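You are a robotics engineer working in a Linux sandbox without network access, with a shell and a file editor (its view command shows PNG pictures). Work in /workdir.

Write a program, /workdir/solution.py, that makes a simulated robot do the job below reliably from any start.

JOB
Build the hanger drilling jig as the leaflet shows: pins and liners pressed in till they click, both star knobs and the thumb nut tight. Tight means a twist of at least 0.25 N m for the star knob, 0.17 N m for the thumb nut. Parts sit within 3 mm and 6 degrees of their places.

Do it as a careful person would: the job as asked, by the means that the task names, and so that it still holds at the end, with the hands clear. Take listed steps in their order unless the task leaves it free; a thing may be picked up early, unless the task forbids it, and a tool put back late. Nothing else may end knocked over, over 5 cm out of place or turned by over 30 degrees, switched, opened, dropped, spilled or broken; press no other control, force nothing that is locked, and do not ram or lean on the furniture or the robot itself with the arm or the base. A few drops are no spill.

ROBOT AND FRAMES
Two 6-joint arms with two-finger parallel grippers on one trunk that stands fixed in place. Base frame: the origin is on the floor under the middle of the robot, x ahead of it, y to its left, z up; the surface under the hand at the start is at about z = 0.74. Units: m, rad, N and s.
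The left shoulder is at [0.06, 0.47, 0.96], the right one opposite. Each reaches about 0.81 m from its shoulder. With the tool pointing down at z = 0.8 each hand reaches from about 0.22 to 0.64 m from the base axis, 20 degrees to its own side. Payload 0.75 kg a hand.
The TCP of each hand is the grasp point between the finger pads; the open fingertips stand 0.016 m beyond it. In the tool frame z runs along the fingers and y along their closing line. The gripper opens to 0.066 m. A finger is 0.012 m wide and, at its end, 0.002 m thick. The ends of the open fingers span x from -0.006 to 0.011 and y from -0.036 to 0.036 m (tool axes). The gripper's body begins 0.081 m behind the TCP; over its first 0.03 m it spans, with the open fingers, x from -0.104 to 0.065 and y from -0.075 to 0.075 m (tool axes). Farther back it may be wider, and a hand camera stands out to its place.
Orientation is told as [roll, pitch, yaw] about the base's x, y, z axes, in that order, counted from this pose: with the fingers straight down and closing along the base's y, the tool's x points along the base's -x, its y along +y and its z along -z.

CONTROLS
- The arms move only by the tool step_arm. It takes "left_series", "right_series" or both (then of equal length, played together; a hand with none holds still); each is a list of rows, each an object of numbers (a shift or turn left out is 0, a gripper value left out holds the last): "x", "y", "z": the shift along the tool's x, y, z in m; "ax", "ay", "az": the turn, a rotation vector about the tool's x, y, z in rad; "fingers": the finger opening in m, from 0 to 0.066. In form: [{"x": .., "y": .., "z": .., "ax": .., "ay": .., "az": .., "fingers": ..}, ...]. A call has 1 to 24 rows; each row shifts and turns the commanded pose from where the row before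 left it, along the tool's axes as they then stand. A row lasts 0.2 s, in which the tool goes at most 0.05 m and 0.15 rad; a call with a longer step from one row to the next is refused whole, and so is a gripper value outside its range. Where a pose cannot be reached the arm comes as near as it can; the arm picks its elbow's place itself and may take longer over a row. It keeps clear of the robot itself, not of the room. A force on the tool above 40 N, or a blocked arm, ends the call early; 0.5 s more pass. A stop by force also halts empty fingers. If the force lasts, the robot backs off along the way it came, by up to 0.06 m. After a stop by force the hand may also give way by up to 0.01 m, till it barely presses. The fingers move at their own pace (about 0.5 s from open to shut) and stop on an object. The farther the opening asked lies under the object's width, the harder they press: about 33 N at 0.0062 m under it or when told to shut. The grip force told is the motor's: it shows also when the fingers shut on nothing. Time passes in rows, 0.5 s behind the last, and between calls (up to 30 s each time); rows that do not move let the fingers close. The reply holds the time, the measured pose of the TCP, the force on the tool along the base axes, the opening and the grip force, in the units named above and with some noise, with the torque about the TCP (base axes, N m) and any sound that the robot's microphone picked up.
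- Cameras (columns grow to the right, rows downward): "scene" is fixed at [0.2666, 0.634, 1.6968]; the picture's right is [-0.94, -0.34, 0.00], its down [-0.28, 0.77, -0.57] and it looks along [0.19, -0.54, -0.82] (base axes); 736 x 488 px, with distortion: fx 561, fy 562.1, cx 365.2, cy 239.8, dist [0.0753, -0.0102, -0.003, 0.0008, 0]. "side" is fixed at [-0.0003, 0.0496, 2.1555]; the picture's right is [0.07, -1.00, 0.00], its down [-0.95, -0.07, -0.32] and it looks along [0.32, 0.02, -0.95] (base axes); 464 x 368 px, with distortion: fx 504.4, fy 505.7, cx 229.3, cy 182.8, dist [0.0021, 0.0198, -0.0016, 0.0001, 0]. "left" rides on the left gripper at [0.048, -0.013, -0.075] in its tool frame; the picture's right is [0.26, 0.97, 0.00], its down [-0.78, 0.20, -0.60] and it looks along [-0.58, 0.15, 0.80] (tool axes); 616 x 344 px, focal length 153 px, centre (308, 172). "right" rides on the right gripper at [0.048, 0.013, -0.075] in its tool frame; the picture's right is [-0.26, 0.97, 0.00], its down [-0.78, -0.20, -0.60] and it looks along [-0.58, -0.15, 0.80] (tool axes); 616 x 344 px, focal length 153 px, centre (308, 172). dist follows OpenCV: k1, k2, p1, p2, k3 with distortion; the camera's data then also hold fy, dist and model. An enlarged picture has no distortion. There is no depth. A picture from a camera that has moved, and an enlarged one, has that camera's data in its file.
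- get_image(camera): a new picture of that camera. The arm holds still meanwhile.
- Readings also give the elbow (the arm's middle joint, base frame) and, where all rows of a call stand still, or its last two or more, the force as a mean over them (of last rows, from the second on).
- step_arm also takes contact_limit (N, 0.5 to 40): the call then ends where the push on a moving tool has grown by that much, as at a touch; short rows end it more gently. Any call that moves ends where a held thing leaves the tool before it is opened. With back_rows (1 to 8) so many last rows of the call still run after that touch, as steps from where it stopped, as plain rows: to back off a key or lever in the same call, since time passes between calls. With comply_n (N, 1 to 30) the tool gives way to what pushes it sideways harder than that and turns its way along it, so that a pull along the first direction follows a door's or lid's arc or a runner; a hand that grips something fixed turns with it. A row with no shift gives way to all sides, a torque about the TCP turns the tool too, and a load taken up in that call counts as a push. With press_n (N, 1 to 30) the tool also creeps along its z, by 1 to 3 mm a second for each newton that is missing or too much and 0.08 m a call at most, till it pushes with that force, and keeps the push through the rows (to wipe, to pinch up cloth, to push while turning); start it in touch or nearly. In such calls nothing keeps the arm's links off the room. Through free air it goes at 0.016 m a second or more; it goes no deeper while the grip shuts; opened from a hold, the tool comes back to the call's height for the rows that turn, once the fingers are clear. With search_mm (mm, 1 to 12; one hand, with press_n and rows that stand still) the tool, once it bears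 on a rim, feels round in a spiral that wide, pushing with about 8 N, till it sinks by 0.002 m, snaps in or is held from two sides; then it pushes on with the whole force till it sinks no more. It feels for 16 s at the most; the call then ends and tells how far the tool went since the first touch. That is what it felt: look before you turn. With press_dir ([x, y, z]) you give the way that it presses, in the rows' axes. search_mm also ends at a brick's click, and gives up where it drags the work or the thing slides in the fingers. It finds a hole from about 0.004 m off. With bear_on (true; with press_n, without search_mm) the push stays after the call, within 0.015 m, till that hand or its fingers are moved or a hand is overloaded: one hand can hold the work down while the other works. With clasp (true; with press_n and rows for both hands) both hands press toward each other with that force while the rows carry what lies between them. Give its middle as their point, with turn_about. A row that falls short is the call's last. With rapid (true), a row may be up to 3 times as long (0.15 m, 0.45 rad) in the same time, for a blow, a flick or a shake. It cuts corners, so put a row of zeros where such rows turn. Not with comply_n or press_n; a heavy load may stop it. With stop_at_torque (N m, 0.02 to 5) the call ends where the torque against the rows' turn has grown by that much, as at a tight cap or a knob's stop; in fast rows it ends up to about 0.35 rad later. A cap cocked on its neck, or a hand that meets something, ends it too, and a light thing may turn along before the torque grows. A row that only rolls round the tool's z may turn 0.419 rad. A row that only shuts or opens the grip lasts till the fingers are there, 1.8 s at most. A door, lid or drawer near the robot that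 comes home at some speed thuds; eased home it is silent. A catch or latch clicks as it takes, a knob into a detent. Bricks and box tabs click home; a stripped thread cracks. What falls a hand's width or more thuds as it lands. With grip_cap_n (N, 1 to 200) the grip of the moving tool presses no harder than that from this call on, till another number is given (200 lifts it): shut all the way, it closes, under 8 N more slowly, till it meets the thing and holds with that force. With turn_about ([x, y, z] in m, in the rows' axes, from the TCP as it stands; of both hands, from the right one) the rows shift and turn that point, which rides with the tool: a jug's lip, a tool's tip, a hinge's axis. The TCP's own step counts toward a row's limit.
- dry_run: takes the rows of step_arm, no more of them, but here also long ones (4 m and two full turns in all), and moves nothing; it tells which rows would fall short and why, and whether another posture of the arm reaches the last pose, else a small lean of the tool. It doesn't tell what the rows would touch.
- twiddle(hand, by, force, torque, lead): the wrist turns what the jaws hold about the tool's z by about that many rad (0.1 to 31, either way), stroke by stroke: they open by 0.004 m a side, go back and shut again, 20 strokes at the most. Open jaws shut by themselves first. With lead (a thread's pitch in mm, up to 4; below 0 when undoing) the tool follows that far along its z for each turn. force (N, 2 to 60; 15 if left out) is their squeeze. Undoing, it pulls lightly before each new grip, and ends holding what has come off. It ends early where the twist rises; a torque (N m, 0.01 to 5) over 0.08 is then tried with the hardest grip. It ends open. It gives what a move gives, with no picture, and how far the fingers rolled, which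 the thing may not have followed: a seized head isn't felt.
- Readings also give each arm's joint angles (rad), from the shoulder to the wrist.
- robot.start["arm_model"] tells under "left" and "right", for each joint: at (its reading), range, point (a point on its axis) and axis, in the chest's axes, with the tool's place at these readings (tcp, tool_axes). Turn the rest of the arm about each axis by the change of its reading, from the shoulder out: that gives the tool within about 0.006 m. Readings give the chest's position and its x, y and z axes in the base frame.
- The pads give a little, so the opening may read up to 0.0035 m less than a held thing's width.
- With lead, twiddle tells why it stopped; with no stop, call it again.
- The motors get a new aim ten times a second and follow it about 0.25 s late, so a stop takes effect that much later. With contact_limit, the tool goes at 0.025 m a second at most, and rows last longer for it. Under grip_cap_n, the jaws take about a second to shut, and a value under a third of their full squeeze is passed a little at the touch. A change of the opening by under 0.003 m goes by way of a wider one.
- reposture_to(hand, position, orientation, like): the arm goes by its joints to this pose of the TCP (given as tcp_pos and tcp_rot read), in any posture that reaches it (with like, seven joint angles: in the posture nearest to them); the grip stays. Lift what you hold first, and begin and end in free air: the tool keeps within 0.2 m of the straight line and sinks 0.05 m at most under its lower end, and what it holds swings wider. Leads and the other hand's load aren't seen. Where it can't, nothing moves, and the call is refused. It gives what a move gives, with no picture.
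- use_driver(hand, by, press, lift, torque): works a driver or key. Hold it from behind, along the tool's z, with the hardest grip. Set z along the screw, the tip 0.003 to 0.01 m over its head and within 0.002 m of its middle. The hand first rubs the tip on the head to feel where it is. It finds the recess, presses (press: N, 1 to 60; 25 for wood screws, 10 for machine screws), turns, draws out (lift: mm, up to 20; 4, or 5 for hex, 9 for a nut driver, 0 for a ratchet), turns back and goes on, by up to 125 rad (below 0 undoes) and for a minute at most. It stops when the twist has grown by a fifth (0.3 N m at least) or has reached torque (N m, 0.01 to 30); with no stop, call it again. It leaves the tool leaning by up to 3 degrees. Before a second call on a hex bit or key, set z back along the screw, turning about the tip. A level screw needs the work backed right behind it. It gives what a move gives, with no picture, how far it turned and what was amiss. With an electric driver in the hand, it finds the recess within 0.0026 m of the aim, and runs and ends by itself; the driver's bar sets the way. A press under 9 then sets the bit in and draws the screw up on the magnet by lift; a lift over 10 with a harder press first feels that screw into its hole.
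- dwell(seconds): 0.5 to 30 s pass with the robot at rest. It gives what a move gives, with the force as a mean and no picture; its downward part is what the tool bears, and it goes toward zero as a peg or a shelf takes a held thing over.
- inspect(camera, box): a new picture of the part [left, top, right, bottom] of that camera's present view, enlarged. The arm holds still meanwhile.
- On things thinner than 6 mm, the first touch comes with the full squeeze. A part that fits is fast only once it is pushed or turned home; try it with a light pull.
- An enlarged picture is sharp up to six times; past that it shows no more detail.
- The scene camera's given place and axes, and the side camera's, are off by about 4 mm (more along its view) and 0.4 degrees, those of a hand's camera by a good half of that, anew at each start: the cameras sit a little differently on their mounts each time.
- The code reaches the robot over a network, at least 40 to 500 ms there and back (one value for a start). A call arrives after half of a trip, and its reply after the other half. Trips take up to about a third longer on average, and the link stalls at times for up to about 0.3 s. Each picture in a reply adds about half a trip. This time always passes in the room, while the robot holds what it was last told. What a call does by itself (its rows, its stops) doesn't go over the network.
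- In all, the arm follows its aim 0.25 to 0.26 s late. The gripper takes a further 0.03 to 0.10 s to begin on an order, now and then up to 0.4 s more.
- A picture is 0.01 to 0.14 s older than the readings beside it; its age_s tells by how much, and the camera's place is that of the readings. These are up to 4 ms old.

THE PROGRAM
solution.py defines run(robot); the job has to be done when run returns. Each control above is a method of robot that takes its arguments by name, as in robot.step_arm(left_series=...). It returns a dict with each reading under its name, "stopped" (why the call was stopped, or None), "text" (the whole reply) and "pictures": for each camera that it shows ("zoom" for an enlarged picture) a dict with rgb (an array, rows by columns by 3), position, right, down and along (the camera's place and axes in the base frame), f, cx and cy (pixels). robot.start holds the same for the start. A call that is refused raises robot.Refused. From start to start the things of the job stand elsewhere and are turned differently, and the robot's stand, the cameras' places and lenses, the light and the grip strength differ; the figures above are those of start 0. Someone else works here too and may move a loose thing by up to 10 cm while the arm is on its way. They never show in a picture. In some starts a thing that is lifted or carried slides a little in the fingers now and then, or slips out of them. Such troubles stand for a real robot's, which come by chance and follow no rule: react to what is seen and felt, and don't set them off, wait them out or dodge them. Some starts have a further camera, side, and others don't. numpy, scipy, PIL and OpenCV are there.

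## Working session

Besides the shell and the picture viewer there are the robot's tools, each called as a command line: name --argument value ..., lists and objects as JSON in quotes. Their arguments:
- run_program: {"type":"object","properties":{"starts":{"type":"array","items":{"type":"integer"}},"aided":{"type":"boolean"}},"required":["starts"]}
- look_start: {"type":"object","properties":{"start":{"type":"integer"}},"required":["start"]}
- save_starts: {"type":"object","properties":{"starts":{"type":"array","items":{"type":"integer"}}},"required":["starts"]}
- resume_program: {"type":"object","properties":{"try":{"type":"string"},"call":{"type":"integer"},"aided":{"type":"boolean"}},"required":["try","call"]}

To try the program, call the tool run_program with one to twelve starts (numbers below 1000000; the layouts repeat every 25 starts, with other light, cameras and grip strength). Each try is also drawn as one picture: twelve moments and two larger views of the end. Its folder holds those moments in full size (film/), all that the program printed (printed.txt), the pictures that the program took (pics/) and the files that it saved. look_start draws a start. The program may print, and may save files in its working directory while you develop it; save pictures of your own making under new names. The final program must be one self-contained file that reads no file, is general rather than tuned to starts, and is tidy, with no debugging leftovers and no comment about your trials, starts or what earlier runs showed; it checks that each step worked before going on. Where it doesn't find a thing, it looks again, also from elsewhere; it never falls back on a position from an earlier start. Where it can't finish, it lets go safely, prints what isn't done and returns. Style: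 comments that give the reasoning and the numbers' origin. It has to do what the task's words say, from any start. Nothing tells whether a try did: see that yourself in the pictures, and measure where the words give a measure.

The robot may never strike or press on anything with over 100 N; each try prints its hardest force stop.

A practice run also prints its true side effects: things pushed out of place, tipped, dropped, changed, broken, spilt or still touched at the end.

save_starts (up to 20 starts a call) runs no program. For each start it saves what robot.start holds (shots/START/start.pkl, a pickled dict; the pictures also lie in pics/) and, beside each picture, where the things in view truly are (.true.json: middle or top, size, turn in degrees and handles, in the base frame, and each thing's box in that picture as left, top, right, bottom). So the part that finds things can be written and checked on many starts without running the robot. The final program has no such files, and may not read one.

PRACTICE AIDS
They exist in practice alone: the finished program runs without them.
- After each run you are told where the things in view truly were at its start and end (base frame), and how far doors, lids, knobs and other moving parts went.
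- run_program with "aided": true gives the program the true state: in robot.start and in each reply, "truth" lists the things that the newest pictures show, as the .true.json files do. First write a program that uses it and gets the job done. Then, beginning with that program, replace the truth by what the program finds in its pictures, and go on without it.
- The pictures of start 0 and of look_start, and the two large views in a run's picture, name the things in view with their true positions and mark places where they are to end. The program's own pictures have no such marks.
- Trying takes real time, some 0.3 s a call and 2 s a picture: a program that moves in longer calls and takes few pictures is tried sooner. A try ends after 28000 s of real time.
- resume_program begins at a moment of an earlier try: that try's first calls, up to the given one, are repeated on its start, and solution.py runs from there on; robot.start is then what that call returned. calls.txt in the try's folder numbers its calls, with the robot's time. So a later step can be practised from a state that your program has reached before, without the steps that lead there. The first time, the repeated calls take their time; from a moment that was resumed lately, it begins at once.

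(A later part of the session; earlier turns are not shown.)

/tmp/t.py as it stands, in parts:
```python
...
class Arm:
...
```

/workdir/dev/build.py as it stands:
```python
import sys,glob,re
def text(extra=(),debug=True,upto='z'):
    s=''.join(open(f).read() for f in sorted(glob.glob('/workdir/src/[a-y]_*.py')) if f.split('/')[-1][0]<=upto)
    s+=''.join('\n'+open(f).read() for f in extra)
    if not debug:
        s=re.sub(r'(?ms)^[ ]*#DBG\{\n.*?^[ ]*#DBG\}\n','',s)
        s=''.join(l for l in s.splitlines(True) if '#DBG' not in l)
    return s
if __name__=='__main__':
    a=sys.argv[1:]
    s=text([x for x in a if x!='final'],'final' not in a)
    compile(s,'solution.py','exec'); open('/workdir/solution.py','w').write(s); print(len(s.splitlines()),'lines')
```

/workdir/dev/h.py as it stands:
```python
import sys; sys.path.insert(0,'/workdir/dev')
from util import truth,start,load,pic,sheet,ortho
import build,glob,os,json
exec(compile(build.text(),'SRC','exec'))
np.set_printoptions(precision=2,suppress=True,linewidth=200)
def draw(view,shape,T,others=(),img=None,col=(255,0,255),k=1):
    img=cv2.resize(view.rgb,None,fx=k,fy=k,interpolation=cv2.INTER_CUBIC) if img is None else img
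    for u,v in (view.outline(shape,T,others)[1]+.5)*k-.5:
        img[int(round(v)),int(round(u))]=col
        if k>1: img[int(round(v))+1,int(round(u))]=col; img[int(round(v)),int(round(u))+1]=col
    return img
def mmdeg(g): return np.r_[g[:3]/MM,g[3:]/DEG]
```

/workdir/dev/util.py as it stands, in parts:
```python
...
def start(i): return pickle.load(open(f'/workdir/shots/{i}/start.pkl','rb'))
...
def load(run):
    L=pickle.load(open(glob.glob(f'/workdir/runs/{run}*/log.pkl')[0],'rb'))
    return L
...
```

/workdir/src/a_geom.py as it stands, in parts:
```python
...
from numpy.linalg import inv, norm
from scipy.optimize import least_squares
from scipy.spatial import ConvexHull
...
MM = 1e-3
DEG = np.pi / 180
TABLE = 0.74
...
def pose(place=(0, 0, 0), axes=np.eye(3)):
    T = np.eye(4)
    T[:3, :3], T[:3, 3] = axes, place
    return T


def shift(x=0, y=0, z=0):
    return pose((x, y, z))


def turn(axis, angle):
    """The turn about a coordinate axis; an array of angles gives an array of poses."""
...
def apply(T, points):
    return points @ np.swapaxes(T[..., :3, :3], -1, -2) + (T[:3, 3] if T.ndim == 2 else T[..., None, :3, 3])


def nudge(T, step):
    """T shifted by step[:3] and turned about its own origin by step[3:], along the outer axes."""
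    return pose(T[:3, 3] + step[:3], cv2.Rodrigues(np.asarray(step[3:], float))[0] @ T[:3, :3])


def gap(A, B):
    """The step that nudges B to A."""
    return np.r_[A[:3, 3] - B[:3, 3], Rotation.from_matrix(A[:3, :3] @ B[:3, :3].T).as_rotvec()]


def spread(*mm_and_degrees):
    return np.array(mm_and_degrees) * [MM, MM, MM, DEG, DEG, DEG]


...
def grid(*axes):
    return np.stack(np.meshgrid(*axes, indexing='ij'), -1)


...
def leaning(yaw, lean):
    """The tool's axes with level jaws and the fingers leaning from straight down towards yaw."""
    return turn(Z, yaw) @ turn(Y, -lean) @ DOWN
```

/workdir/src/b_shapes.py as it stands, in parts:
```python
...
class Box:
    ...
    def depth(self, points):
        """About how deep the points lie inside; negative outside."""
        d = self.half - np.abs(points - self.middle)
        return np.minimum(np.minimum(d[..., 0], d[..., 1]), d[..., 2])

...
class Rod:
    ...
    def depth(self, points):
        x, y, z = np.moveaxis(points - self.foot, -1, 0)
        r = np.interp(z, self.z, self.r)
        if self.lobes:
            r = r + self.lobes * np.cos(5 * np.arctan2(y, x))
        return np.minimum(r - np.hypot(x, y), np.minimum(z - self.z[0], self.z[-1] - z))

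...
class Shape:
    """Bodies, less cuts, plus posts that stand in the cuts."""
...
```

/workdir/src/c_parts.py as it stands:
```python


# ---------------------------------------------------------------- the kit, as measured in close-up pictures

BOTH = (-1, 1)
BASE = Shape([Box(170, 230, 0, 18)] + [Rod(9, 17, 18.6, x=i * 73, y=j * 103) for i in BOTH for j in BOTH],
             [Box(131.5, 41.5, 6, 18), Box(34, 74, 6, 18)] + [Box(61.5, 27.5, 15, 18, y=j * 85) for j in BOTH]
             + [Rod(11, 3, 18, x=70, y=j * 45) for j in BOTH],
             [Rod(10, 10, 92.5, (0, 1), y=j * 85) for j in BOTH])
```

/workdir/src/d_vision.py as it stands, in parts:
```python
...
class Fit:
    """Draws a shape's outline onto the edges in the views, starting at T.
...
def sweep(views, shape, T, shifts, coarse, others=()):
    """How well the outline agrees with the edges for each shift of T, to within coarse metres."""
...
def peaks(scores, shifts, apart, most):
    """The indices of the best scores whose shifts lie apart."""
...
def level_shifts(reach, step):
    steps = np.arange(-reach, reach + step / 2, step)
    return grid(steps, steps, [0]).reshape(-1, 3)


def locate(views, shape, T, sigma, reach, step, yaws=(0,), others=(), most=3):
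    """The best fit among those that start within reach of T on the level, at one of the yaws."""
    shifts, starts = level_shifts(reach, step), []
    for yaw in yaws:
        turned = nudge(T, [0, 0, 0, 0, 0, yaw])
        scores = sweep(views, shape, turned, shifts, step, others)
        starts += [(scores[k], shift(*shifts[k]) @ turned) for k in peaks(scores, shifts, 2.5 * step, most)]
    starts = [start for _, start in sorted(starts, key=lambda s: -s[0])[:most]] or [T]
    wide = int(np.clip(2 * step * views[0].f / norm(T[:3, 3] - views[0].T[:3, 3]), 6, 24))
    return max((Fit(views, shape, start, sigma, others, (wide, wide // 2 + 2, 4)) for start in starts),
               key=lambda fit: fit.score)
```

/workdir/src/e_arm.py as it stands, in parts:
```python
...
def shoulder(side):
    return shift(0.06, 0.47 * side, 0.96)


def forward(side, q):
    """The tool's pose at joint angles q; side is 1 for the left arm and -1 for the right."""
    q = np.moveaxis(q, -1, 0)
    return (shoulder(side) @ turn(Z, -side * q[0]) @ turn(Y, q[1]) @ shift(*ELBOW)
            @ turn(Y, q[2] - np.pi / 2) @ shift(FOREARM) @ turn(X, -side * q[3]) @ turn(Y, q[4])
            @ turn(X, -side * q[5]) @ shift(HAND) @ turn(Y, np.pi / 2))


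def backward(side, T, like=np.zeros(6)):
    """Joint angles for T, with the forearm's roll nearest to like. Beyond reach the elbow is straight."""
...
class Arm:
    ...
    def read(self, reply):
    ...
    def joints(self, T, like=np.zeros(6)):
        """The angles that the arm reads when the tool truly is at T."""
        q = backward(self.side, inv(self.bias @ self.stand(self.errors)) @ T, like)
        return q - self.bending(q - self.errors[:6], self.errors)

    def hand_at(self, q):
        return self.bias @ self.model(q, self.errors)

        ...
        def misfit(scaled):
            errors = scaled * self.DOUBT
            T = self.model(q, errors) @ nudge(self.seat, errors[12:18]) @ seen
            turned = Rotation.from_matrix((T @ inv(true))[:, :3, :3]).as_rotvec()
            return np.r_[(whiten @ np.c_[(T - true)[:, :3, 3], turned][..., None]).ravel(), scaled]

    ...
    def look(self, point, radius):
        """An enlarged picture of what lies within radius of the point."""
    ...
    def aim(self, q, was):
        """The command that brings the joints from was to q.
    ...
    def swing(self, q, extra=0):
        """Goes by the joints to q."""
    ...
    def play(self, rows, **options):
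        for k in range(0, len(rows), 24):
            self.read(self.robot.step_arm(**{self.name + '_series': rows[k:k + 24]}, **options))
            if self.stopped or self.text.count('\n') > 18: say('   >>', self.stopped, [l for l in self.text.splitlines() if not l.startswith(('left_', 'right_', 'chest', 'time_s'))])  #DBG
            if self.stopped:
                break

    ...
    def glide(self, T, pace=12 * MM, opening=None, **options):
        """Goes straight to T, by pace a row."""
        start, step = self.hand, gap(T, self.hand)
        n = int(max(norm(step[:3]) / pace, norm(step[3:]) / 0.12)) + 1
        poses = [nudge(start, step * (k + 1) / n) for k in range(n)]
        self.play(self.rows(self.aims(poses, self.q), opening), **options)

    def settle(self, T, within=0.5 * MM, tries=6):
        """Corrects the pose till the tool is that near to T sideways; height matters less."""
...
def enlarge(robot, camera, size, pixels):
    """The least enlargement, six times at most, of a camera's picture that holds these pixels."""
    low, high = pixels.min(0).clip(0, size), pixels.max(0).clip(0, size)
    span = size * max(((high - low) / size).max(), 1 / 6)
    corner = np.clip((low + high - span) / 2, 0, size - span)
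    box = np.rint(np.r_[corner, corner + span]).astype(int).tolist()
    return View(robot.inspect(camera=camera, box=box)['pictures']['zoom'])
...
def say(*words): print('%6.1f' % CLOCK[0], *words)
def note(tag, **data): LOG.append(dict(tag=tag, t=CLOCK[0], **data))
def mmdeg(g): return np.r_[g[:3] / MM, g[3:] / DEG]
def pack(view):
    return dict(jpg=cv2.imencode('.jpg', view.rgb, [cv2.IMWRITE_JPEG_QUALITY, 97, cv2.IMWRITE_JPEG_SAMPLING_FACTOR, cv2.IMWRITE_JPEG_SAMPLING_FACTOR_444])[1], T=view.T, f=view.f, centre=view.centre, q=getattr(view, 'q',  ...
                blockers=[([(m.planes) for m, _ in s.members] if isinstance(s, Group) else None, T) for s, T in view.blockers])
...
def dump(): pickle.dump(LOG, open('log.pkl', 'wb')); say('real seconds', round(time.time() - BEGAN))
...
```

```bash
cd /workdir; python3 - <<'EOF'
import re
s=open('src/d_vision.py').read()
a=s.index('def locate(')
s=s[:a]+'''def locate(views, shape, guesses, sigma, reach, step, others=(), most=3):
    """The best fit among those that start within reach, on the level, of one of the guessed poses."""
    shifts, starts = level_shifts(reach, step), []
    for T in guesses:
        scores = sweep(views, shape, T, shifts, step, others)
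        starts += [(scores[k], shift(*shifts[k]) @ T) for k in peaks(scores, shifts, 2.5 * step, most)]
    starts = [start for _, start in sorted(starts, key=lambda s: -s[0])[:most]] or guesses[:1]
    wide = int(np.clip(2 * step * views[0].f / norm(starts[0][:3, 3] - views[0].T[:3, 3]), 6, 24))
    return max((Fit(views, shape, start, sigma, others, (wide, wide // 2 + 2, 4)) for start in starts),
               key=lambda fit: fit.score)
'''
open('src/d_vision.py','w').write(s)
EOF
cat >> src/c_parts.py <<'EOF'


def make_pin(d0=10, h0=11, d=16, h=40, c=1.0, cb=0.6, c0=1): return Shape([Rod(d0, 0, h0, (c0, 0)), Rod(d, h0, h, (cb, c))])
def make_washer(d=24, b=10.6, h=8, c=.7): return Shape([Rod(d, 0, h, (c, c))], [Rod(b, 0, h)])
def make_liner(d0=20, h0=10.5, d=25, h=19.5, b=14.4, c=.7, c0=.8): return Shape([Rod(d0, 0, h0, (c0, 0)), Rod(d, h0, h, (0, c))], [Rod(b, 0, h)])
def make_bush(d0=14, h0=18, df=30, hf=21, d=22, h=37, b=8.5, c=.7, c0=.8): return Shape([Rod(d0, 0, h0, (c0, 0)), Rod(df, h0, hf, (0, c)), Rod(d, hf, h, (0, c))], [Rod(b, 0, h)])
def make_nut(d0=18, h0=8, d=24, h=18, b=6, c=.7): return Shape([Rod(d0, 0, h0), Rod(d, h0, h, (0, c))], [Rod(b, 0, h)])
def make_knob(d0=22, h0=14, d=38.5, h=28, lobe=2.2, c=2): return Shape([Rod(d0, 0, h0), Rod(d, h0, h, (0, c), lobes=lobe)])
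def make_keeper(l0=40, h0=16.2, l=64, w=20, h=21, b=7): return Shape([Box(l0, w, 0, h0), Box(l, w, h0, h)], [Rod(b, 0, h)])
def make_riser(l=60, w=26, h=48.5, b=12): return Shape([Box(l, w, 0, h)], [Rod(b, 0, h)])
def make_strip(l=130, w=40, h=12): return Shape([Box(l, w, 0, h)])
def make_plate(l=200, w=50, l2=140, w2=50, h=11.5, b=11.1, sy=85, bl=20.5, lx=45, rl=41.3, rw=21.5, rz=8.5, sd=6, sz=36):
    return Shape([Box(w, l, 0, h), Box(l2, w2, 0, h)], [Box(rl, rw, rz, h)] + [c for j in BOTH for c in (Rod(b, 0, h, y=j * sy), Rod(bl, 0, h, x=j * lx))], [Rod(sd, rz, sz, (0, .6))])
def make_rack(l=150, w=110, h=30, hx=50, hy=25, b0=22, b1=15, b2=12):
    return Shape([Box(l, w, 0, h)], [Rod(b, 8, h, x=i * hx, y=j * hy) for i, b in ((-1, b0), (0, b1), (1, b2)) for j in BOTH])
MAKERS = {'stop pin': make_pin, 'thick washer': make_washer, 'brass liner': make_liner, 'drill bushing': make_bush, 'thumb nut': make_nut,
          'star knob': make_knob, 'keeper bar': make_keeper, 'riser block': make_riser, 'backing strip': make_strip, 'guide plate': make_plate}
EOF
cat > src/g_setup.py <<'EOF'


# ---------------------------------------------------------------- finding the base and calibrating on it

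class Stuck(Exception):
    """The job cannot go on."""


def within_reach(arm, T, span=0.575):
    """T, drawn in towards the shoulder if the wrist would be farther off than span."""
    wrist = T[:3, 3] - HAND * T[:3, 2] - shoulder(arm.side)[:3, 3]
    inward = max(0, 1 - np.sqrt(max(span ** 2 - wrist[2] ** 2, 0)) / norm(wrist[:2]))
    return shift(*-inward * wrist[:2]) @ T


def bearing(arm, point):
    x, y, _ = point - shoulder(arm.side)[:3, 3]
    return np.arctan2(y, x)


def park(arm):
    """Out to the side and back, off the table and out of the cameras' way."""
    arm.swing(backward(arm.side, shift(0.2, 0.62 * arm.side, 1.06) @ leaning(0.8 * arm.side, 0)))


def find_base(robot):
    size = np.array(robot.start['pictures']['scene']['rgb'].shape[1::-1])
    whole = enlarge(robot, 'scene', size, np.array([0 * size, size]))
    guesses = [shift(0.5, 0, TABLE) @ turn(Z, yaw * DEG) for yaw in (0, -5, 5)]
    fit = locate([whole], BASE, guesses, spread(20, 20, 2, 0.3, 0.3, 3), 0.35, 5 * MM)
    say('base', mmdeg(gap(fit.T, np.eye(4))), fit.score)  #DBG
    return shift(*fit.T[:2, 3], TABLE) @ turn(Z, gap(fit.T, np.eye(4))[5])


# Each sight of the base: the yaw off the arm's bearing and the lean (degrees), and the distance (m).
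# They differ widely so that every joint's error shows; the first ones keep well clear of everything.
SIGHTS = [(0, 25, 0.24), (0, 55, 0.36), (50, 35, 0.22), (-50, 35, 0.22), (-70, 10, 0.17), (0, 0, 0.17),
          (70, 10, 0.17), (30, 45, 0.19), (-30, 45, 0.19)]


def calibrate(arm, base):
    middle = apply(base, np.array([0, 0, 0.02]))
    guesses = [nudge(base, spread(0, 0, z, 0, 0, yaw)) for z in range(-40, 41, 20) for yaw in range(-8, 9, 4)]
    views = []
    for yaw, lean, distance in SIGHTS:
        T = pose(middle) @ leaning(bearing(arm, middle) + yaw * DEG, lean * DEG) @ shift(z=-distance)
        arm.swing(arm.joints(within_reach(arm, T)))
        view = arm.look(middle, 0.14)
        rough = len(arm.sightings) < 3
        fit = locate([view], BASE, guesses if rough else [base], spread(30, 30, 30, 6, 6, 6),
                     0.08 if rough else 0.02, 5 * MM, most=6 if rough else 3)
        say('sight', arm.name, mmdeg(gap(fit.T, base)), '%.2f' % fit.score, fit.count)  #DBG
        if fit.score > 0.5:
            arm.calibrate(view, base, Fit([view], BASE, fit.T, spread(30, 30, 30, 6, 6, 6), reaches=(4,)))
        views.append(view)
    for view in views:
        view.T = arm.hand_at(view.q) @ arm.mount
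    say('errors', arm.errors * 1e3, 'misfit', '%.2f' % arm.misfit.std())  #DBG
    return views
EOF
cat > dev/x1.py <<'EOF'
def run(robot):
    arms = [Arm(robot, n) for n in ('left', 'right')]
    things = {(t['name'], tuple(t['centre'])): t for t in robot.start['truth']}
    try:
        for a in arms: park(a)
        base = find_base(robot); note('base', T=base)
        for a in arms:
            for v in calibrate(a, base): note('cal', arm=a.name, view=pack(v))
            note('errors', errors=a.errors, sightings=list(a.sightings))
            done = set()
            todo = [t for t in things.values() if (t['centre'][1] > base[1, 3] + .02) == (a.side > 0)]
            if a.side < 0: todo.append(dict(name='rack', centre=base[:3, 3] + [0, -.22, .03]))
            for t in todo:
                if t['name'] in done: continue
                done.add(t['name'])
                c = np.array(t['centre']); big = t['name'] in ('guide plate', 'backing strip', 'rack')
                for yaw, lean, d in ((0, 15, .11), (35, 52, .12), (-35, 45, .11)):
                    if c[0] > .45: d += .04
                    T = pose(c) @ leaning(bearing(a, c) + yaw * DEG, lean * DEG) @ shift(z=-d - .04 * big)
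                    T[2, 3] = max(T[2, 3], .87 if c[0] > .45 else .83)
                    T = within_reach(a, T)
                    a.swing(a.joints(T)); a.settle(T)
                    note('close', thing=t, view=pack(a.look(c, .11 if big else .045)))
                a.glide(shift(z=.06) @ a.hand, pace=.03)
            park(a)
    finally:
        dump()
EOF
python3 dev/build.py dev/x1.py
```

```text
726 lines
```

run_program --starts '[2,18]' --aided true

```text
start 2: the program crashed; ended at 38 s after 24 calls; force stops 0; side effects: none; picture: runs/013_start2/film.png
truly, at the start (base frame, m): backing strip middle [0.324, 0.209, 0.746], turned 70.0 degrees; guide plate middle [0.532, 0.259, 0.758], turned -15.0 degrees; riser block middle [0.297, 0.369, 0.764], turned -29.0 degrees; thick washer middle [0.324, -0.042, 0.744], turned 168.0 degrees; drill bushing middle [0.336, 0.109, 0.758], turned 138.0 degrees; riser block middle [0.32, 0.285, 0.764], turned -82.0 degrees; thick washer middle [0.317, -0.207, 0.744], turned -135.0 degrees; drill bushing middle [0.331, -0.272, 0.758], turned 37.0 degrees; keeper bar middle [0.398, -0.076, 0.751], turned -11.0 degrees; stop pin middle [0.382, 0.136, 0.76], turned 83.0 degrees; star knob middle [0.514, -0.273, 0.754], turned -38.0 degrees; brass liner middle [0.4, -0.178, 0.75], turned -135.0 degrees; stop pin middle [0.483, -0.071, 0.76], turned 0.0 degrees; star knob middle [0.317, 0.017, 0.754], turned 98.0 degrees; brass liner middle [0.371, 0.005, 0.75], turned -107.0 degrees; thumb nut middle [0.324, -0.131, 0.749], turned 83.0 degrees
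truly, at the end (base frame, m): backing strip middle [0.324, 0.209, 0.746], turned 70.0 degrees; guide plate middle [0.532, 0.259, 0.758], turned -15.0 degrees; riser block middle [0.297, 0.369, 0.764], turned -29.0 degrees; thick washer middle [0.324, -0.042, 0.744], turned 168.0 degrees; drill bushing middle [0.336, 0.109, 0.758], turned 138.0 degrees; riser block middle [0.32, 0.285, 0.764], turned -82.0 degrees; thick washer middle [0.317, -0.207, 0.744], turned -135.0 degrees; drill bushing middle [0.331, -0.272, 0.758], turned 37.0 degrees; keeper bar middle [0.398, -0.076, 0.751], turned -11.0 degrees; stop pin middle [0.382, 0.136, 0.76], turned 83.0 degrees; star knob middle [0.514, -0.273, 0.754], turned -38.0 degrees; brass liner middle [0.4, -0.178, 0.75], turned -135.0 degrees; stop pin middle [0.483, -0.071, 0.76], turned 0.0 degrees; star knob middle [0.317, 0.017, 0.754], turned 98.0 degrees; brass liner middle [0.371, 0.005, 0.75], turned -107.0 degrees; thumb nut middle [0.324, -0.131, 0.749], turned 83.0 degrees
   5.6 base [526.8  58.8 742.8  -0.4  -0.1  -0.2] 0.7730787041928612
   9.6 sight left [ 5.2  2.6  5.4  0.9 -3.7 -3.5] 0.78 1667
  13.6 sight left [ 1.3 -0.9  6.   0.3 -0.3 -0.3] 0.75 1711
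  17.5 sight left [-3.2  3.  -2.   0.1  0.7  0.4] 0.78 1577
  22.1 sight left [ 0.5 -2.3  1.  -0.3 -0.3  0.3] 0.75 1646
  24.1 sight left [-0.3 -0.2 -0.7 -0.3 -0.1  0.1] 0.78 1571
  26.4 sight left [-0.2  0.3  0.6 -0.   0.   0.1] 0.75 1494
  28.7 sight left [-0.4 -0.5 -0.6  0.1  0.3  0.2] 0.77 1483
  30.9 sight left [ 1.6 -1.   0.8 -0.3 -0.3  0. ] 0.78 1493
  34.8 sight left [-0.3 -0.5  0.8 -0.1 -0.  -0.1] 0.71 1567
  34.8 errors [-6.5 -0.5  0.6 36.3 40.3 49.7 15.1 -6.6  2.   3.2  1.9  0.8  1.3 -1.1 -1.5  0.2 -3.7 -0.3  9.5 -9.9  6.9] misfit 1.17
  37.5 real seconds 59
Traceback (most recent call last):
  File "solution.py", line 721, in run
    a.swing(a.joints(T)); a.settle(T)
    ~~~~~~~^^^^^^^^^^^^^
  File "solution.py", line 554, in swing
    self.read(self.robot.reposture_to(hand=self.name, position=self.command[:3, 3].tolist(),
              ~~~~~~~~~~~~~~~~~~~~~~~^^^^^^^^^^^^^^^^^^^^^^^^^^^^^^^^^^^^^^^^^^^^^^^^^^^^^^^
Refused: it found no way there; nothing moved

start 18: the program crashed; ended at 92 s after 73 calls; force stops 0; side effects: none; picture: runs/013_start18/film.png
truly, at the start (base frame, m): backing strip middle [0.335, 0.176, 0.746], turned 96.0 degrees; guide plate middle [0.529, 0.321, 0.758], turned -7.0 degrees; riser block middle [0.36, 0.303, 0.764], turned 41.0 degrees; thick washer middle [0.294, 0.097, 0.744], turned 131.0 degrees; drill bushing middle [0.619, 0.137, 0.758], turned 75.0 degrees; riser block middle [0.287, 0.313, 0.764], turned -25.0 degrees; thick washer middle [0.398, -0.073, 0.744], turned 119.0 degrees; drill bushing middle [0.349, -0.008, 0.758], turned -6.0 degrees; keeper bar middle [0.391, 0.096, 0.751], turned 8.0 degrees; stop pin middle [0.635, 0.079, 0.76], turned -8.0 degrees; star knob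 middle [0.518, -0.299, 0.754], turned -86.0 degrees; brass liner middle [0.329, -0.16, 0.75], turned -50.0 degrees; stop pin middle [0.488, -0.09, 0.76], turned -160.0 degrees; star knob middle [0.395, -0.183, 0.754], turned 94.0 degrees; brass liner middle [0.457, -0.296, 0.75], turned 50.0 degrees; thumb nut middle [0.344, -0.085, 0.749], turned -64.0 degrees
truly, at the end (base frame, m): backing strip middle [0.335, 0.176, 0.746], turned 96.0 degrees; guide plate middle [0.529, 0.321, 0.758], turned -7.0 degrees; riser block middle [0.378, 0.303, 0.764], turned 20.0 degrees; thick washer middle [0.294, 0.097, 0.744], turned 131.0 degrees; drill bushing middle [0.619, 0.137, 0.758], turned 75.0 degrees; riser block middle [0.342, 0.326, 0.764], turned -13.0 degrees; thick washer middle [0.398, -0.073, 0.744], turned 119.0 degrees; drill bushing middle [0.349, -0.008, 0.758], turned -6.0 degrees; keeper bar middle [0.391, 0.096, 0.751], turned 8.0 degrees; stop pin middle [0.635, 0.079, 0.76], turned -8.0 degrees; star knob middle [0.518, -0.299, 0.754], turned -86.0 degrees; brass liner middle [0.329, -0.16, 0.75], turned -50.0 degrees; stop pin middle [0.488, -0.09, 0.76], turned -160.0 degrees; star knob middle [0.395, -0.183, 0.754], turned 94.0 degrees; brass liner middle [0.457, -0.296, 0.75], turned 50.0 degrees; thumb nut middle [0.344, -0.085, 0.749], turned -64.0 degrees
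   5.6 base [522.3  66.8 740.5   0.2  -0.2   0. ] 0.8262244927644234
   9.8 sight left [ 1.8 16.9 -7.   3.2 -0.4 -1. ] 0.77 1645
  13.5 sight left [-0.5 -1.5 -0.5 -0.4  0.1 -0.4] 0.75 1709
  17.4 sight left [-1.3  0.8 -1.6  0.2  0.2 -0. ] 0.79 1592
  21.9 sight left [ 0.1 -0.7  0.8  0.2 -0.2  0.1] 0.76 1615
  23.7 sight left [-0.1 -0.5 -0.  -0.2 -0.1 -0.1] 0.77 1486
  26.0 sight left [-0.1  0.3 -0.1 -0.1  0.1 -0.1] 0.73 1505
  28.3 sight left [-0.3  0.3 -0.1  0.2  0.2  0.1] 0.79 1471
  30.7 sight left [ 0.   0.1 -0.8 -0.1 -0.1 -0.1] 0.79 1502
  34.5 sight left [-0.6  0.5  0.4  0.1  0.1  0. ] 0.72 1486
  34.5 errors [-15.8   2.6  -6.4  48.8 -23.4 -12.6  -5.5  -2.   -0.1  -3.9   1.4   1.9   0.4  -0.1  -0.8   3.8  -0.7   0.1  -2.7   0.6   2.4] misfit 0.67
  49.5    >> None ["left joints allow a turn about the tool's z of: [1.047, -5.061]"]
  65.3    >> None ["left joints allow a turn about the tool's z of: [1.222, -4.712]"]
  85.0    >> None ["left joints allow a turn about the tool's z of: [0.873, -5.061]"]
  92.0 real seconds 122
Traceback (most recent call last):
  File "solution.py", line 721, in run
    a.swing(a.joints(T)); a.settle(T)
    ~~~~~~~^^^^^^^^^^^^^
  File "solution.py", line 554, in swing
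    self.read(self.robot.reposture_to(hand=self.name, position=self.command[:3, 3].tolist(),
              ~~~~~~~~~~~~~~~~~~~~~~~^^^^^^^^^^^^^^^^^^^^^^^^^^^^^^^^^^^^^^^^^^^^^^^^^^^^^^^
Refused: it found no way there; nothing moved
```

View /workdir/runs/013_start18/film.png

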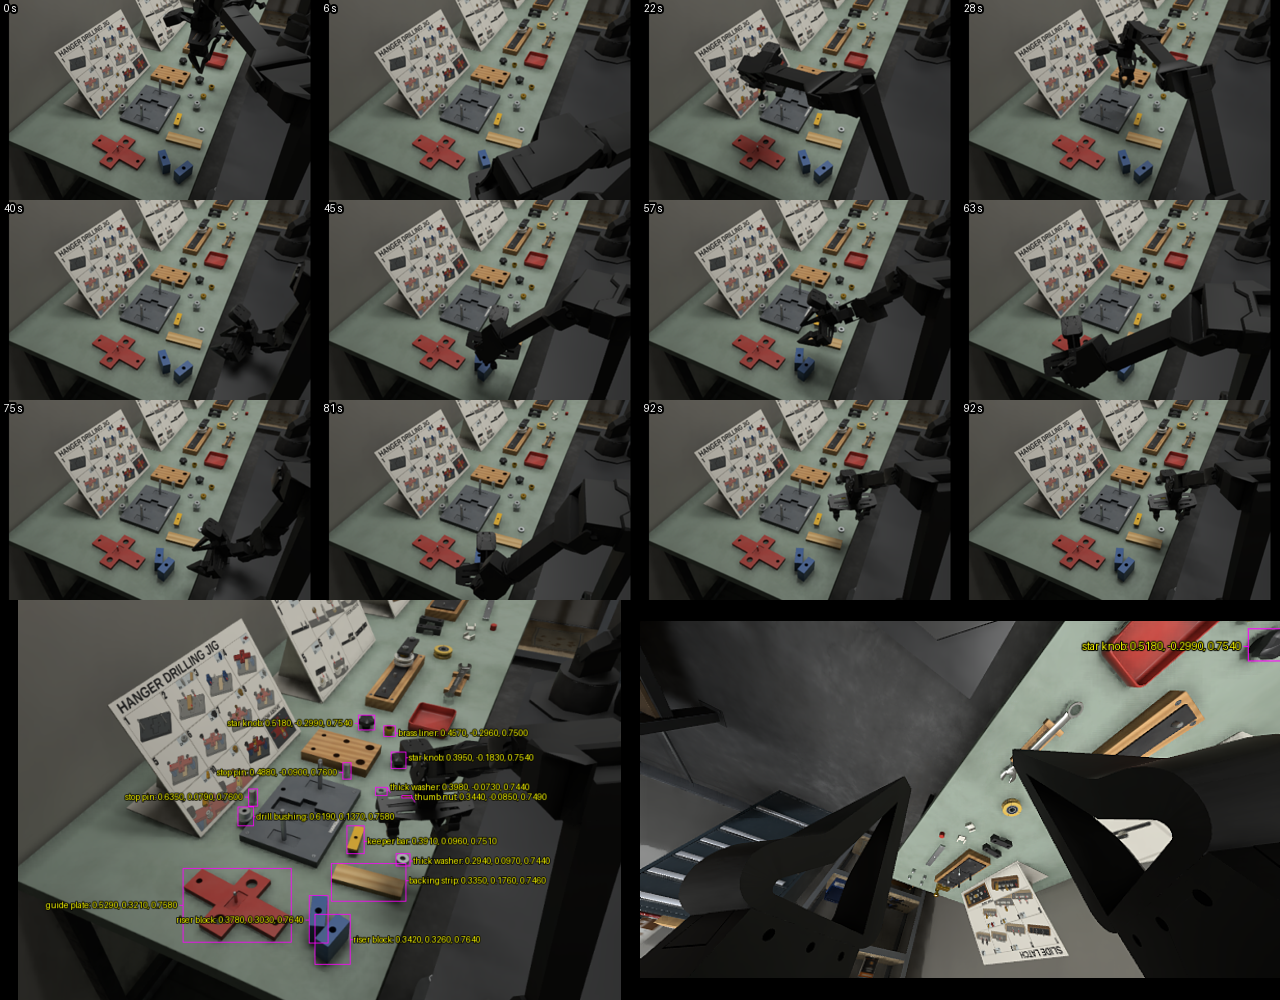

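```bash
cd /workdir; tail -5 runs/013_start2/calls.txt | cut -c1-400; cat > /tmp/t2.py <<'EOF'
exec(open('/workdir/dev/h.py').read())
L=load('013_start18')
t0=0
for e in L:
    if e['tag']=='swing' and abs(e['want']-e['was']).max()>.1:
        qs=e['was']+np.linspace(0,1,11)[:,None]*(e['aim']-e['was']); T=forward(1,qs)
        print(e['t'],e['want'],'err',(e['got']-e['want'])*1e3,'z',T[[0,-1],2,3],T[:,2,3].min().round(3))
    if e['tag']=='settle': print('   settle',e['tries'],mmdeg(e['off']))
EOF
python3 /tmp/t2.py
```

```text
19 31.0 s inspect
20 34.8 s reposture_to
21 34.9 s inspect
22 37.5 s reposture_to
23 37.5 s inspect
2.7 [-0.82 -0.51  2.05  0.    1.6  -0.02] err [ 4.47 -7.25  1.3  -1.79 -4.09 -1.57] z [1.09 1.06] 1.063
5.6 [-0.82 -0.51  2.05  0.    1.6  -0.02] err [-2.22 -3.26 -1.76  5.12  0.14 -3.07] z [1.08 1.06] 1.063
9.8 [0.72 0.27 1.55 0.   0.88 0.  ] err [-0.31  1.72 -2.17  3.59  1.78  0.36] z [1.06 0.99] 0.988
13.5 [ 0.73 -0.49  2.67 -1.09  0.04  1.05] err [  1.51  -1.12   0.64  47.73   0.96 -48.81] z [0.98 0.97] 0.968
17.4 [ 1.11  0.55  1.3  -0.69  1.19  1.48] err [-2.43  1.4  -3.77  6.18  2.44 -0.77] z [0.96 0.95] 0.953
21.9 [ 0.35  0.56  1.28  0.58  1.2  -1.46] err [ 1.01  4.55 -5.92 -3.47  1.77  2.02] z [0.94 0.94] 0.909
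23.7 [ 0.63  0.79  0.81  0.12  1.54 -1.32] err [ 2.96  2.57 -2.81  0.43 -0.19 -1.96] z [0.93 0.93] 0.931
26.0 [ 0.73  0.77  0.82 -0.05  1.58  0.01] err [-2.52 -1.61  4.86 -2.39 -1.12 -2.15] z [0.92 0.95] 0.924
28.3 [ 0.83  0.78  0.82 -0.22  1.53  1.34] err [-2.86 -1.1   2.11  5.39 -7.23 -3.83] z [0.93 0.93] 0.928
30.7 [ 1.07  0.37  1.87 -1.14  0.68  1.7 ] err [-3.19  3.13 -2.49  7.78 -0.98 -0.97] z [0.93 0.91] 0.912
34.5 [ 0.37  0.37  1.85  1.03  0.69 -1.67] err [ 2.16  1.88 -5.18 -5.96  1.42  0.81] z [0.9 0.9] 0.844
37.0 [ 0.82  0.03  2.16 -0.05  0.71 -0.  ] err [-1.97 -0.08 -3.33  2.45  6.06 -3.73] z [0.89 0.9 ] 0.885
   settle 0 [-0.33 -0.24 -0.7  -0.07 -0.15  0.01]
39.8 [ 1.58  0.19  2.55 -1.51  0.91  2.63] err [-1.98  2.7  -5.35  9.4  -1.34 -3.25] z [0.89 0.85] 0.845
   settle 0 [-0.2   0.29  0.66  0.02 -0.25 -0.46]
45.0 [ 0.21  0.12  2.49  1.27  0.78 -2.34] err [  5.59  -0.01 -22.82  -4.18 -10.84   1.94] z [0.85 0.86] 0.796
   settle 4 [-0.37 -0.02 -0.45  0.04  0.11  0.16]
51.7 [ 0.32  0.19  1.75 -0.05  0.96  0.01] err [-4.06  1.5  -5.41  4.19  5.9  -4.66] z [0.91 0.95] 0.909
   settle 2 [-0.14 -0.37 -0.4  -0.01  0.17 -0.08]
55.9 [ 0.96  0.19  2.31 -1.39  0.9   2.31] err [-2.28  2.21 -1.15  6.7  -4.88 -2.04] z [0.94 0.89] 0.889
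   settle 4 [ 0.42 -0.03  0.36  0.03 -0.02  0.09]
63.2 [-0.21  0.15  2.22  1.1   0.81 -1.99] err [  3.7  -15.13  -6.48   0.52  -6.66  -0.66] z [0.89 0.9 ] 0.826
   settle 1 [ 0.12  0.46  0.69 -0.23 -0.02 -0.06]
67.4 [ 0.51 -0.06  2.36 -0.05  0.61 -0.  ] err [ -5.97  -2.22   1.23   8.23  -5.11 -12.49] z [0.95 0.87] 0.875
   settle 5 [-0.6   0.52 -1.19  0.1   0.14  0.01]
75.2 [ 1.31  0.16  2.68 -1.55  0.92  2.76] err [-3.83 -0.61 -4.08  6.1  -5.5  -9.23] z [0.87 0.84] 0.832
   settle 2 [-0.12 -0.14 -0.02  0.14  0.13 -0.06]
81.5 [-0.13  0.08  2.62  1.35  0.78 -2.49] err [  4.88 -14.73  -9.69  -8.94 -11.13   9.48] z [0.84 0.85] 0.795
   settle 3 [ 0.16  0.32 -0.37  0.25 -0.15 -0.22]
87.3 [ 1.01  0.25  2.03 -0.05  0.63 -0.  ] err [-2.4   0.37 -4.57  2.16  0.97 -5.65] z [0.9  0.86] 0.855
   settle 5 [ 0.22 -0.38 -0.34 -0.14  0.03  0.13]
```

```bash
cd /workdir; cat >> src/c_parts.py <<'EOF'


class Kind:
    """A sort of part, upright with its origin under its middle.

    ways: in how many turns about its axis it looks the same (0: it is round).
    grips: where the pads may take it, best first: (height, axis they close along, width).
    rests: how else it can lie on a table, as (axis, degrees) turns.
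    """

    def __init__(self, name, shape, colour, ways, grips, rests=(), reversible=False):
        self.name, self.shape, self.colour, self.ways, self.grips = name, shape, colour, ways, grips
        self.skin = skin(shape)
        self.middle = np.array([0, 0, shape.high[2] / 2])
        self.radius = norm(shape.points - self.middle, axis=1).max()
        self.rests = [np.eye(4)] + [turn(axis, angle * DEG) for axis, angle in rests]
        self.rests = [shift(z=-apply(R, shape.points)[:, 2].min()) @ R @ shift(*-self.middle * [1, 1, 0]) for R in self.rests]
        self.twins = turn(Z, np.arange(ways or 24) * 2 * np.pi / (ways or 24))
        if reversible:
            self.twins = np.vstack([self.twins, self.twins @ shift(*2 * self.middle) @ turn(X, np.pi)])


def skin(shape, step=1.5 * MM):
    """Points all over a shape's surface."""
    points = grid(*(np.linspace(a + 1e-4, b - 1e-4, int((b - a) / step) + 2) for a, b in zip(shape.low, shape.high)))
    inside = shape.depth(points) > 0
    return points[inside & ~binary_erosion(inside)]


PIN = Kind('stop pin', make_pin(), 'steel', 0, [(29, Y, 16), (21, Y, 16)], [(Y, 90), (Y, 180)])
STRIP = Kind('backing strip', make_strip(), 'wood', 2, [(7, Y, 40), (8.5, Y, 40), (6, Z, 12)], [(X, 90)], True)
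RISER = Kind('riser', make_riser(), 'blue', 2, [(35, Y, 26), (24, Y, 26), (24, Z, 48.5)], [(X, 90), (Y, 90)], True)
PLATE = Kind('guide plate', make_plate(), 'red', 2, [(23, None, 6)])
WASHER = Kind('washer', make_washer(), 'steel', 0, [(6.5, Y, 24), (8.5, Y, 24), (4, Y, 24)], [(Y, 90)], True)
KNOB = Kind('star knob', make_knob(), 'black', 5, [(21, X, 38.5)], [(Y, 90), (Y, 180)])
LINER = Kind('liner', make_liner(), 'brass', 0, [(17, Y, 25), (19, Y, 25), (14, Y, 25)], [(Y, 90), (Y, 76), (Y, 180)])
BUSHING = Kind('bushing', make_bush(), 'steel', 0, [(30, Y, 22), (19.5, Y, 30)], [(Y, 105), (Y, 180)])
KEEPER = Kind('keeper bar', make_keeper(), 'yellow', 2, [(13, Y, 20), (10.5, Z, 21)], [(X, 90), (Y, 180)])
NUT = Kind('thumb nut', make_nut(), 'brass', 0, [(13, Y, 24)], [(Y, 90), (Y, 180)])
KINDS = [PIN, STRIP, RISER, PLATE, WASHER, KNOB, LINER, BUSHING, KEEPER, NUT]
EOF
sed -i 's/^from scipy.optimize import least_squares/from scipy.ndimage import binary_erosion, maximum_filter1d, uniform_filter1d\nfrom scipy.optimize import least_squares/' src/a_geom.py
cat > src/f_room.py <<'EOF'


# ---------------------------------------------------------------- keeping clear of things

def loft(sections, step):
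    """Points on a body whose cross sections are the rectangles (x0, x1, y0, y1, z), in mm."""
    points = []
    for a, b in zip(sections, sections[1:]):
        for x0, x1, y0, y1, z in np.linspace(a, b, int(abs(a[4] - b[4]) / step) + 2):
            face = grid(np.linspace(x0, x1, int((x1 - x0) / step) + 2), np.linspace(y0, y1, int((y1 - y0) / step) + 2), [z])
            rim = np.ones(face.shape[:3], bool)
            rim[1:-1, 1:-1] = z == sections[0][4]
            points.append(face[rim])
    return np.unique(np.vstack(points), axis=0) * MM


# The hand in the tool's frame, from the task's figures and from pictures: one fingertip, the rest
# of that finger, then the rail, the camera, the bracket opposite it and the wrist.
TIP = loft([(0, 10.5, 0, 2, 15.5), (-6, 13, 1.5, 8, 0), (-12, 18, 3, 14, -16)], 6)
FINGER = loft([(-14, 20, 3, 16, -22), (-27, 29, 6, 28, -52), (-27, 29, 6, 28, -70)], 14)
BODY = np.vstack([loft([(-25, 31, -76, 76, -78), (-25, 31, -76, 76, -110)], 17),
                  loft([(40, 58, -26, 26, -76), (40, 67, -26, 26, -90), (40, 60, -26, 26, -115)], 19),
                  loft([(-104, -98, -25, 25, -96), (-117, -50, -25, 25, -123)], 19),
                  loft([(-35, 35, -45, 45, -125), (-35, 35, -45, 45, -235)], 40)])
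PAD = np.array([5, 0, 10]) * MM  # the middle of the patch with which a finger holds


def pair(points, opening):
    return np.vstack([(points + [0, opening / 2, 0]) * [1, side, 1] for side in BOTH])


class Relief:
    """How high things stand over the table, in cells of 2 mm."""
    CORNER, CELL, SIZE = np.array([0.1, -0.75]), 2 * MM, (425, 750)

    def __init__(self, heights=None):
        self.heights = np.full(self.SIZE, TABLE, np.float32) if heights is None else heights.copy()
        self.widened = {}

    @classmethod
    def cells(cls, points):
        index = ((points[..., :2] - cls.CORNER) / cls.CELL).astype(int)
        return index[..., 0].clip(0, cls.SIZE[0] - 1), index[..., 1].clip(0, cls.SIZE[1] - 1)

    def add(self, points):
        np.maximum.at(self.heights, self.cells(points), points[:, 2])

    def headroom(self, points, berth):
        """The least height of the points over anything within berth (mm) of them."""
        if berth not in self.widened:
            disc = cv2.getStructuringElement(cv2.MORPH_ELLIPSE, (berth // 2 * 2 + 1,) * 2)
            self.widened[berth] = cv2.dilate(self.heights, disc)
        return (points[..., 2] - self.widened[berth][self.cells(points)]).min(-1)


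def travel(arm, q, relief, load=np.zeros((0, 3)), opening=None):
    """Goes to q through the joints, raising the shoulder on the way wherever things stand too near.

    load: points of the held part in the tool's frame. It stays low, so that a part that slips
    out does not fall far.
    """
    points = np.vstack([pair(np.vstack([TIP, FINGER]), max(arm.opening, opening or 0))[::2], BODY, load])
    coarse = arm.hand_at(np.linspace(arm.q, q, 9))
    steps = np.array([gap(b, a) for a, b in zip(coarse, coarse[1:])])
    rows = 8 * max(norm(steps[:, :3], axis=1).max() / 0.04, norm(steps[:, 3:], axis=1).max() / 0.13)
    # Four samples a row; half a row more at each end lets it start and stop softly.
    n = 4 * (int(max(rows, np.abs(q - arm.q).max() / 0.22)) + 2)
    speed = np.minimum(np.arange(n) + 0.5, n - 0.5 - np.arange(n)).clip(0, 6)
    share = np.r_[0, speed.cumsum() / speed.sum()]
    path = arm.q + share[:, None] * (q - arm.q)
    from_end = np.minimum(np.arange(n + 1), n - np.arange(n + 1))
    for _ in range(4):
        T = arm.hand_at(path)
        room = relief.headroom(apply(T, points), 16)
        wanted = np.minimum(25 * MM, np.minimum(room[0] + 0.3 * share, room[-1] + 0.3 * (1 - share)))
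        lift = (wanted - room).clip(0, 0.15)
        lift = uniform_filter1d(maximum_filter1d(lift, 11), 9) * (from_end / 4).clip(0, 1)
        path[:, 1] -= lift / norm(T[:, :2, 3] - shoulder(arm.side)[:2, 3], axis=1)
    arm.play(arm.rows([arm.aim(b, a) for a, b in zip(path[::4], path[4::4])], opening))
    note('travel', arm=arm.name, path=path[::4], got=arm.q, room=room[::4])  #DBG
EOF
cat > dev/x1.py <<'EOF'
NAMES = {'stop pin': PIN, 'thick washer': WASHER, 'brass liner': LINER, 'drill bushing': BUSHING, 'thumb nut': NUT,
         'star knob': KNOB, 'keeper bar': KEEPER, 'riser block': RISER, 'backing strip': STRIP, 'guide plate': PLATE}
def true_pose(t):
    k = NAMES[t['name']]
    return pose(t['centre']) @ turn(Z, (t['yaw'] + 90 * (k.ways == 2)) * DEG) @ shift(*-k.middle)
def run(robot):
    arms = [Arm(robot, n) for n in ('left', 'right')]
    things = {(t['name'], tuple(t['centre'])): t for t in robot.start['truth']}
    try:
        for a in arms: park(a)
        base = find_base(robot); note('base', T=base)
        relief = Relief(); relief.add(apply(base, skin(BASE))); relief.add(apply(shift(y=-.22) @ base, skin(make_rack(170, 130))))
        for t in things.values(): relief.add(apply(true_pose(t), NAMES[t['name']].skin))
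        done = set()
        for a in arms:
            for v in calibrate(a, base, relief): note('cal', arm=a.name, view=pack(v))
            note('errors', errors=a.errors, sightings=list(a.sightings))
            todo = [t for t in things.values() if (t['centre'][1] > .09) == (a.side > 0)]
            if a.side < 0: todo.append(dict(name='rack', centre=base[:3, 3] + [0, -.22, .03]))
            for t in todo:
                if t['name'] in done: continue
                done.add(t['name'])
                c = np.array(t['centre']); big = t['name'] in ('guide plate', 'backing strip', 'rack')
                for yaw, lean, d in ((0, 10, .07), (25, 35, .07), (0, 62, .11)):
                    T = within_reach(a, pose(c) @ leaning(bearing(a, c) + yaw * DEG, lean * DEG) @ shift(z=-d - .05 * big))
                    room = relief.headroom(apply(T, np.vstack([pair(np.vstack([TIP, FINGER]), .066), BODY])), 16)
                    T = shift(z=max(0, .015 - room)) @ T
                    travel(a, a.joints(T), relief)
                    note('close', thing=t, view=pack(a.look(c, .11 if big else .035)))
            travel(a, backward(a.side, shift(0.2, 0.62 * a.side, 1.06) @ leaning(0.8 * a.side, 0)), relief)
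    finally:
        dump()
EOF
python3 - <<'EOF'
s=open('/workdir/src/g_setup.py').read()
s=s.replace("def calibrate(arm, base):","def calibrate(arm, base, relief):").replace("arm.swing(arm.joints(within_reach(arm, T)))","travel(arm, arm.joints(within_reach(arm, T)), relief)")
s=s.replace("""SIGHTS = [(0, 25, 0.24), (0, 55, 0.36), (50, 35, 0.22), (-50, 35, 0.22), (-70, 10, 0.17), (0, 0, 0.17),
          (70, 10, 0.17), (30, 45, 0.19), (-30, 45, 0.19)]""","""SIGHTS = [(0, 25, 0.24), (0, 40, 0.34), (45, 35, 0.22), (70, 10, 0.17), (0, 0, 0.17), (-70, 10, 0.17),
          (-45, 35, 0.2), (0, 45, 0.17)]""")
open('/workdir/src/g_setup.py','w').write(s)
s=open('/workdir/src/e_arm.py').read()
s=s.replace("if self.stopped or self.text.count('\\n') > 18: say('   >>', self.stopped, [l for l in self.text.splitlines() if not l.startswith(('left_', 'right_', 'chest', 'time_s'))])  #DBG","tell(self)  #DBG")
s=s.replace("def note(tag","""def tell(arm):
    lines = [l for l in arm.text.splitlines() if not l.startswith(('left_', 'right_', 'chest', 'time_s', 'left joints', 'right joints'))]
    if lines or arm.stopped: say('   >>', arm.stopped, lines)
def note(tag""")
open('/workdir/src/e_arm.py','w').write(s)
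EOF
python3 - <<'EOF'
import time as _t; t=_t.time()
exec(open('/workdir/dev/h.py').read())
print(_t.time()-t,len(TIP),len(FINGER),len(BODY),[len(k.skin) for k in KINDS])
EOF
python3 dev/build.py dev/x1.py
```

```text
0.9217243194580078 76 72 214 [780, 6752, 6092, 15950, 688, 1966, 1120, 1744, 2622, 1068]
855 lines
```

run_program --starts '[2]' --aided true

```text
start 2: the program ran to its end; ended at 176 s after 115 calls; force stops 3, the hardest at 48 N; side effects: dj bush0 on the floor; picture: runs/014_start2/film.png
truly, at the start (base frame, m): backing strip middle [0.324, 0.209, 0.746], turned 70.0 degrees; guide plate middle [0.532, 0.259, 0.758], turned -15.0 degrees; riser block middle [0.297, 0.369, 0.764], turned -29.0 degrees; thick washer middle [0.324, -0.042, 0.744], turned 168.0 degrees; drill bushing middle [0.336, 0.109, 0.758], turned 138.0 degrees; riser block middle [0.32, 0.285, 0.764], turned -82.0 degrees; thick washer middle [0.317, -0.207, 0.744], turned -135.0 degrees; drill bushing middle [0.331, -0.272, 0.758], turned 37.0 degrees; keeper bar middle [0.398, -0.076, 0.751], turned -11.0 degrees; stop pin middle [0.382, 0.136, 0.76], turned 83.0 degrees; star knob middle [0.514, -0.273, 0.754], turned -38.0 degrees; brass liner middle [0.4, -0.178, 0.75], turned -135.0 degrees; stop pin middle [0.483, -0.071, 0.76], turned 0.0 degrees; star knob middle [0.317, 0.017, 0.754], turned 98.0 degrees; brass liner middle [0.371, 0.005, 0.75], turned -107.0 degrees; thumb nut middle [0.324, -0.131, 0.749], turned 83.0 degrees
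truly, at the end (base frame, m): backing strip middle [0.324, 0.209, 0.746], turned 70.0 degrees; guide plate middle [0.532, 0.259, 0.758], turned -15.0 degrees; riser block middle [0.297, 0.369, 0.764], turned -29.0 degrees; thick washer middle [0.324, -0.042, 0.744], turned 168.0 degrees; drill bushing middle [0.511, 0.339, 0.016], turned -40.0 degrees; riser block middle [0.32, 0.285, 0.764], turned -82.0 degrees; thick washer middle [0.317, -0.207, 0.744], turned -135.0 degrees; drill bushing middle [0.331, -0.272, 0.758], turned 37.0 degrees; keeper bar middle [0.398, -0.076, 0.751], turned -11.0 degrees; stop pin middle [0.382, 0.136, 0.76], turned 83.0 degrees; star knob middle [0.514, -0.273, 0.754], turned -38.0 degrees; brass liner middle [0.4, -0.178, 0.75], turned -135.0 degrees; stop pin middle [0.483, -0.071, 0.76], turned 0.0 degrees; star knob middle [0.317, 0.0, 0.754], turned 122.0 degrees; brass liner middle [0.371, 0.005, 0.75], turned -107.0 degrees; thumb nut middle [0.324, -0.131, 0.749], turned 83.0 degrees
8  0.1 -0.3 -0. ] 0.81 1676
  88.7    >> None ['stops so far: 3, the hardest at 48 N']
  88.7 sight right [ 0.4  0.4  0.7  0.3 -0.2 -0.1] 0.78 1668
  92.4    >> None ['stops so far: 3, the hardest at 48 N']
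  92.4 sight right [-0.4  0.8 -0.2 -0.2  0.1 -0. ] 0.80 1223
  95.8    >> None ['stops so far: 3, the hardest at 48 N']
  95.8 sight right [ 1.4  1.2  0.1  0.  -0.  -0. ] 0.80 1460
  99.2    >> None ['stops so far: 3, the hardest at 48 N']
  99.2 sight right [-0.3 -0.1  0.7 -0.1  0.1  0.1] 0.78 1379
 101.6    >> None ['stops so far: 3, the hardest at 48 N']
 101.6 sight right [ 0.4  0.4 -0.9  0.  -0.2  0.2] 0.80 1639
 104.7    >> None ['stops so far: 3, the hardest at 48 N']
 104.7 sight right [-0.1 -0.6 -0.7  0.1 -0.1 -0.1] 0.79 1624
 104.7 errors [-23.9   1.7  -5.1  70.8 -22.5  25.3  -0.7 -12.8   2.2   0.9   1.5  -2.9   1.   -0.4   1.1   2.7   1.1   0.3   0.7   1.5   6.3] misfit 0.75
 107.0    >> None ['stops so far: 3, the hardest at 48 N']
 109.8    >> None ['stops so far: 3, the hardest at 48 N']
 112.7    >> None ["right hand out of reach, approached as far as the arm can: row 11 (row 11: the arm would meet the robot's body; short by 0.007 m and 0.035 rad)", 'stops so far: 3, the hardest at 48 N']
 115.9    >> None ['stops so far: 3, the hardest at 48 N']
 119.5    >> None ['right hand out of reach, approached as far as the arm can: row 14 (row 14: joint 6 at its end (1 is at the shoulder); short by 0.024 m and 0.105 rad)', 'stops so far: 3, the hardest at 48 N']
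 124.8    >> None ['stops so far: 3, the hardest at 48 N']
 128.8    >> None ['stops so far: 3, the hardest at 48 N']
 132.8    >> None ['stops so far: 3, the hardest at 48 N']
 135.4    >> None ['stops so far: 3, the hardest at 48 N']
 139.5    >> None ['stops so far: 3, the hardest at 48 N']
 143.1    >> None ['stops so far: 3, the hardest at 48 N']
 146.3    >> None ['stops so far: 3, the hardest at 48 N']
 150.5    >> None ['stops so far: 3, the hardest at 48 N']
 154.2    >> None ['stops so far: 3, the hardest at 48 N']
 157.5    >> None ['stops so far: 3, the hardest at 48 N']
 161.4    >> None ['stops so far: 3, the hardest at 48 N']
 166.7    >> None ['stops so far: 3, the hardest at 48 N']
 171.3    >> None ['stops so far: 3, the hardest at 48 N']
 175.9    >> None ['right hand out of reach, approached as far as the arm can: row 18 (row 18: joint 4 at its end (1 is at the shoulder); short by 0.022 m and 0.052 rad)', 'stops so far: 3, the hardest at 48 N']
 175.9 real seconds 231
```

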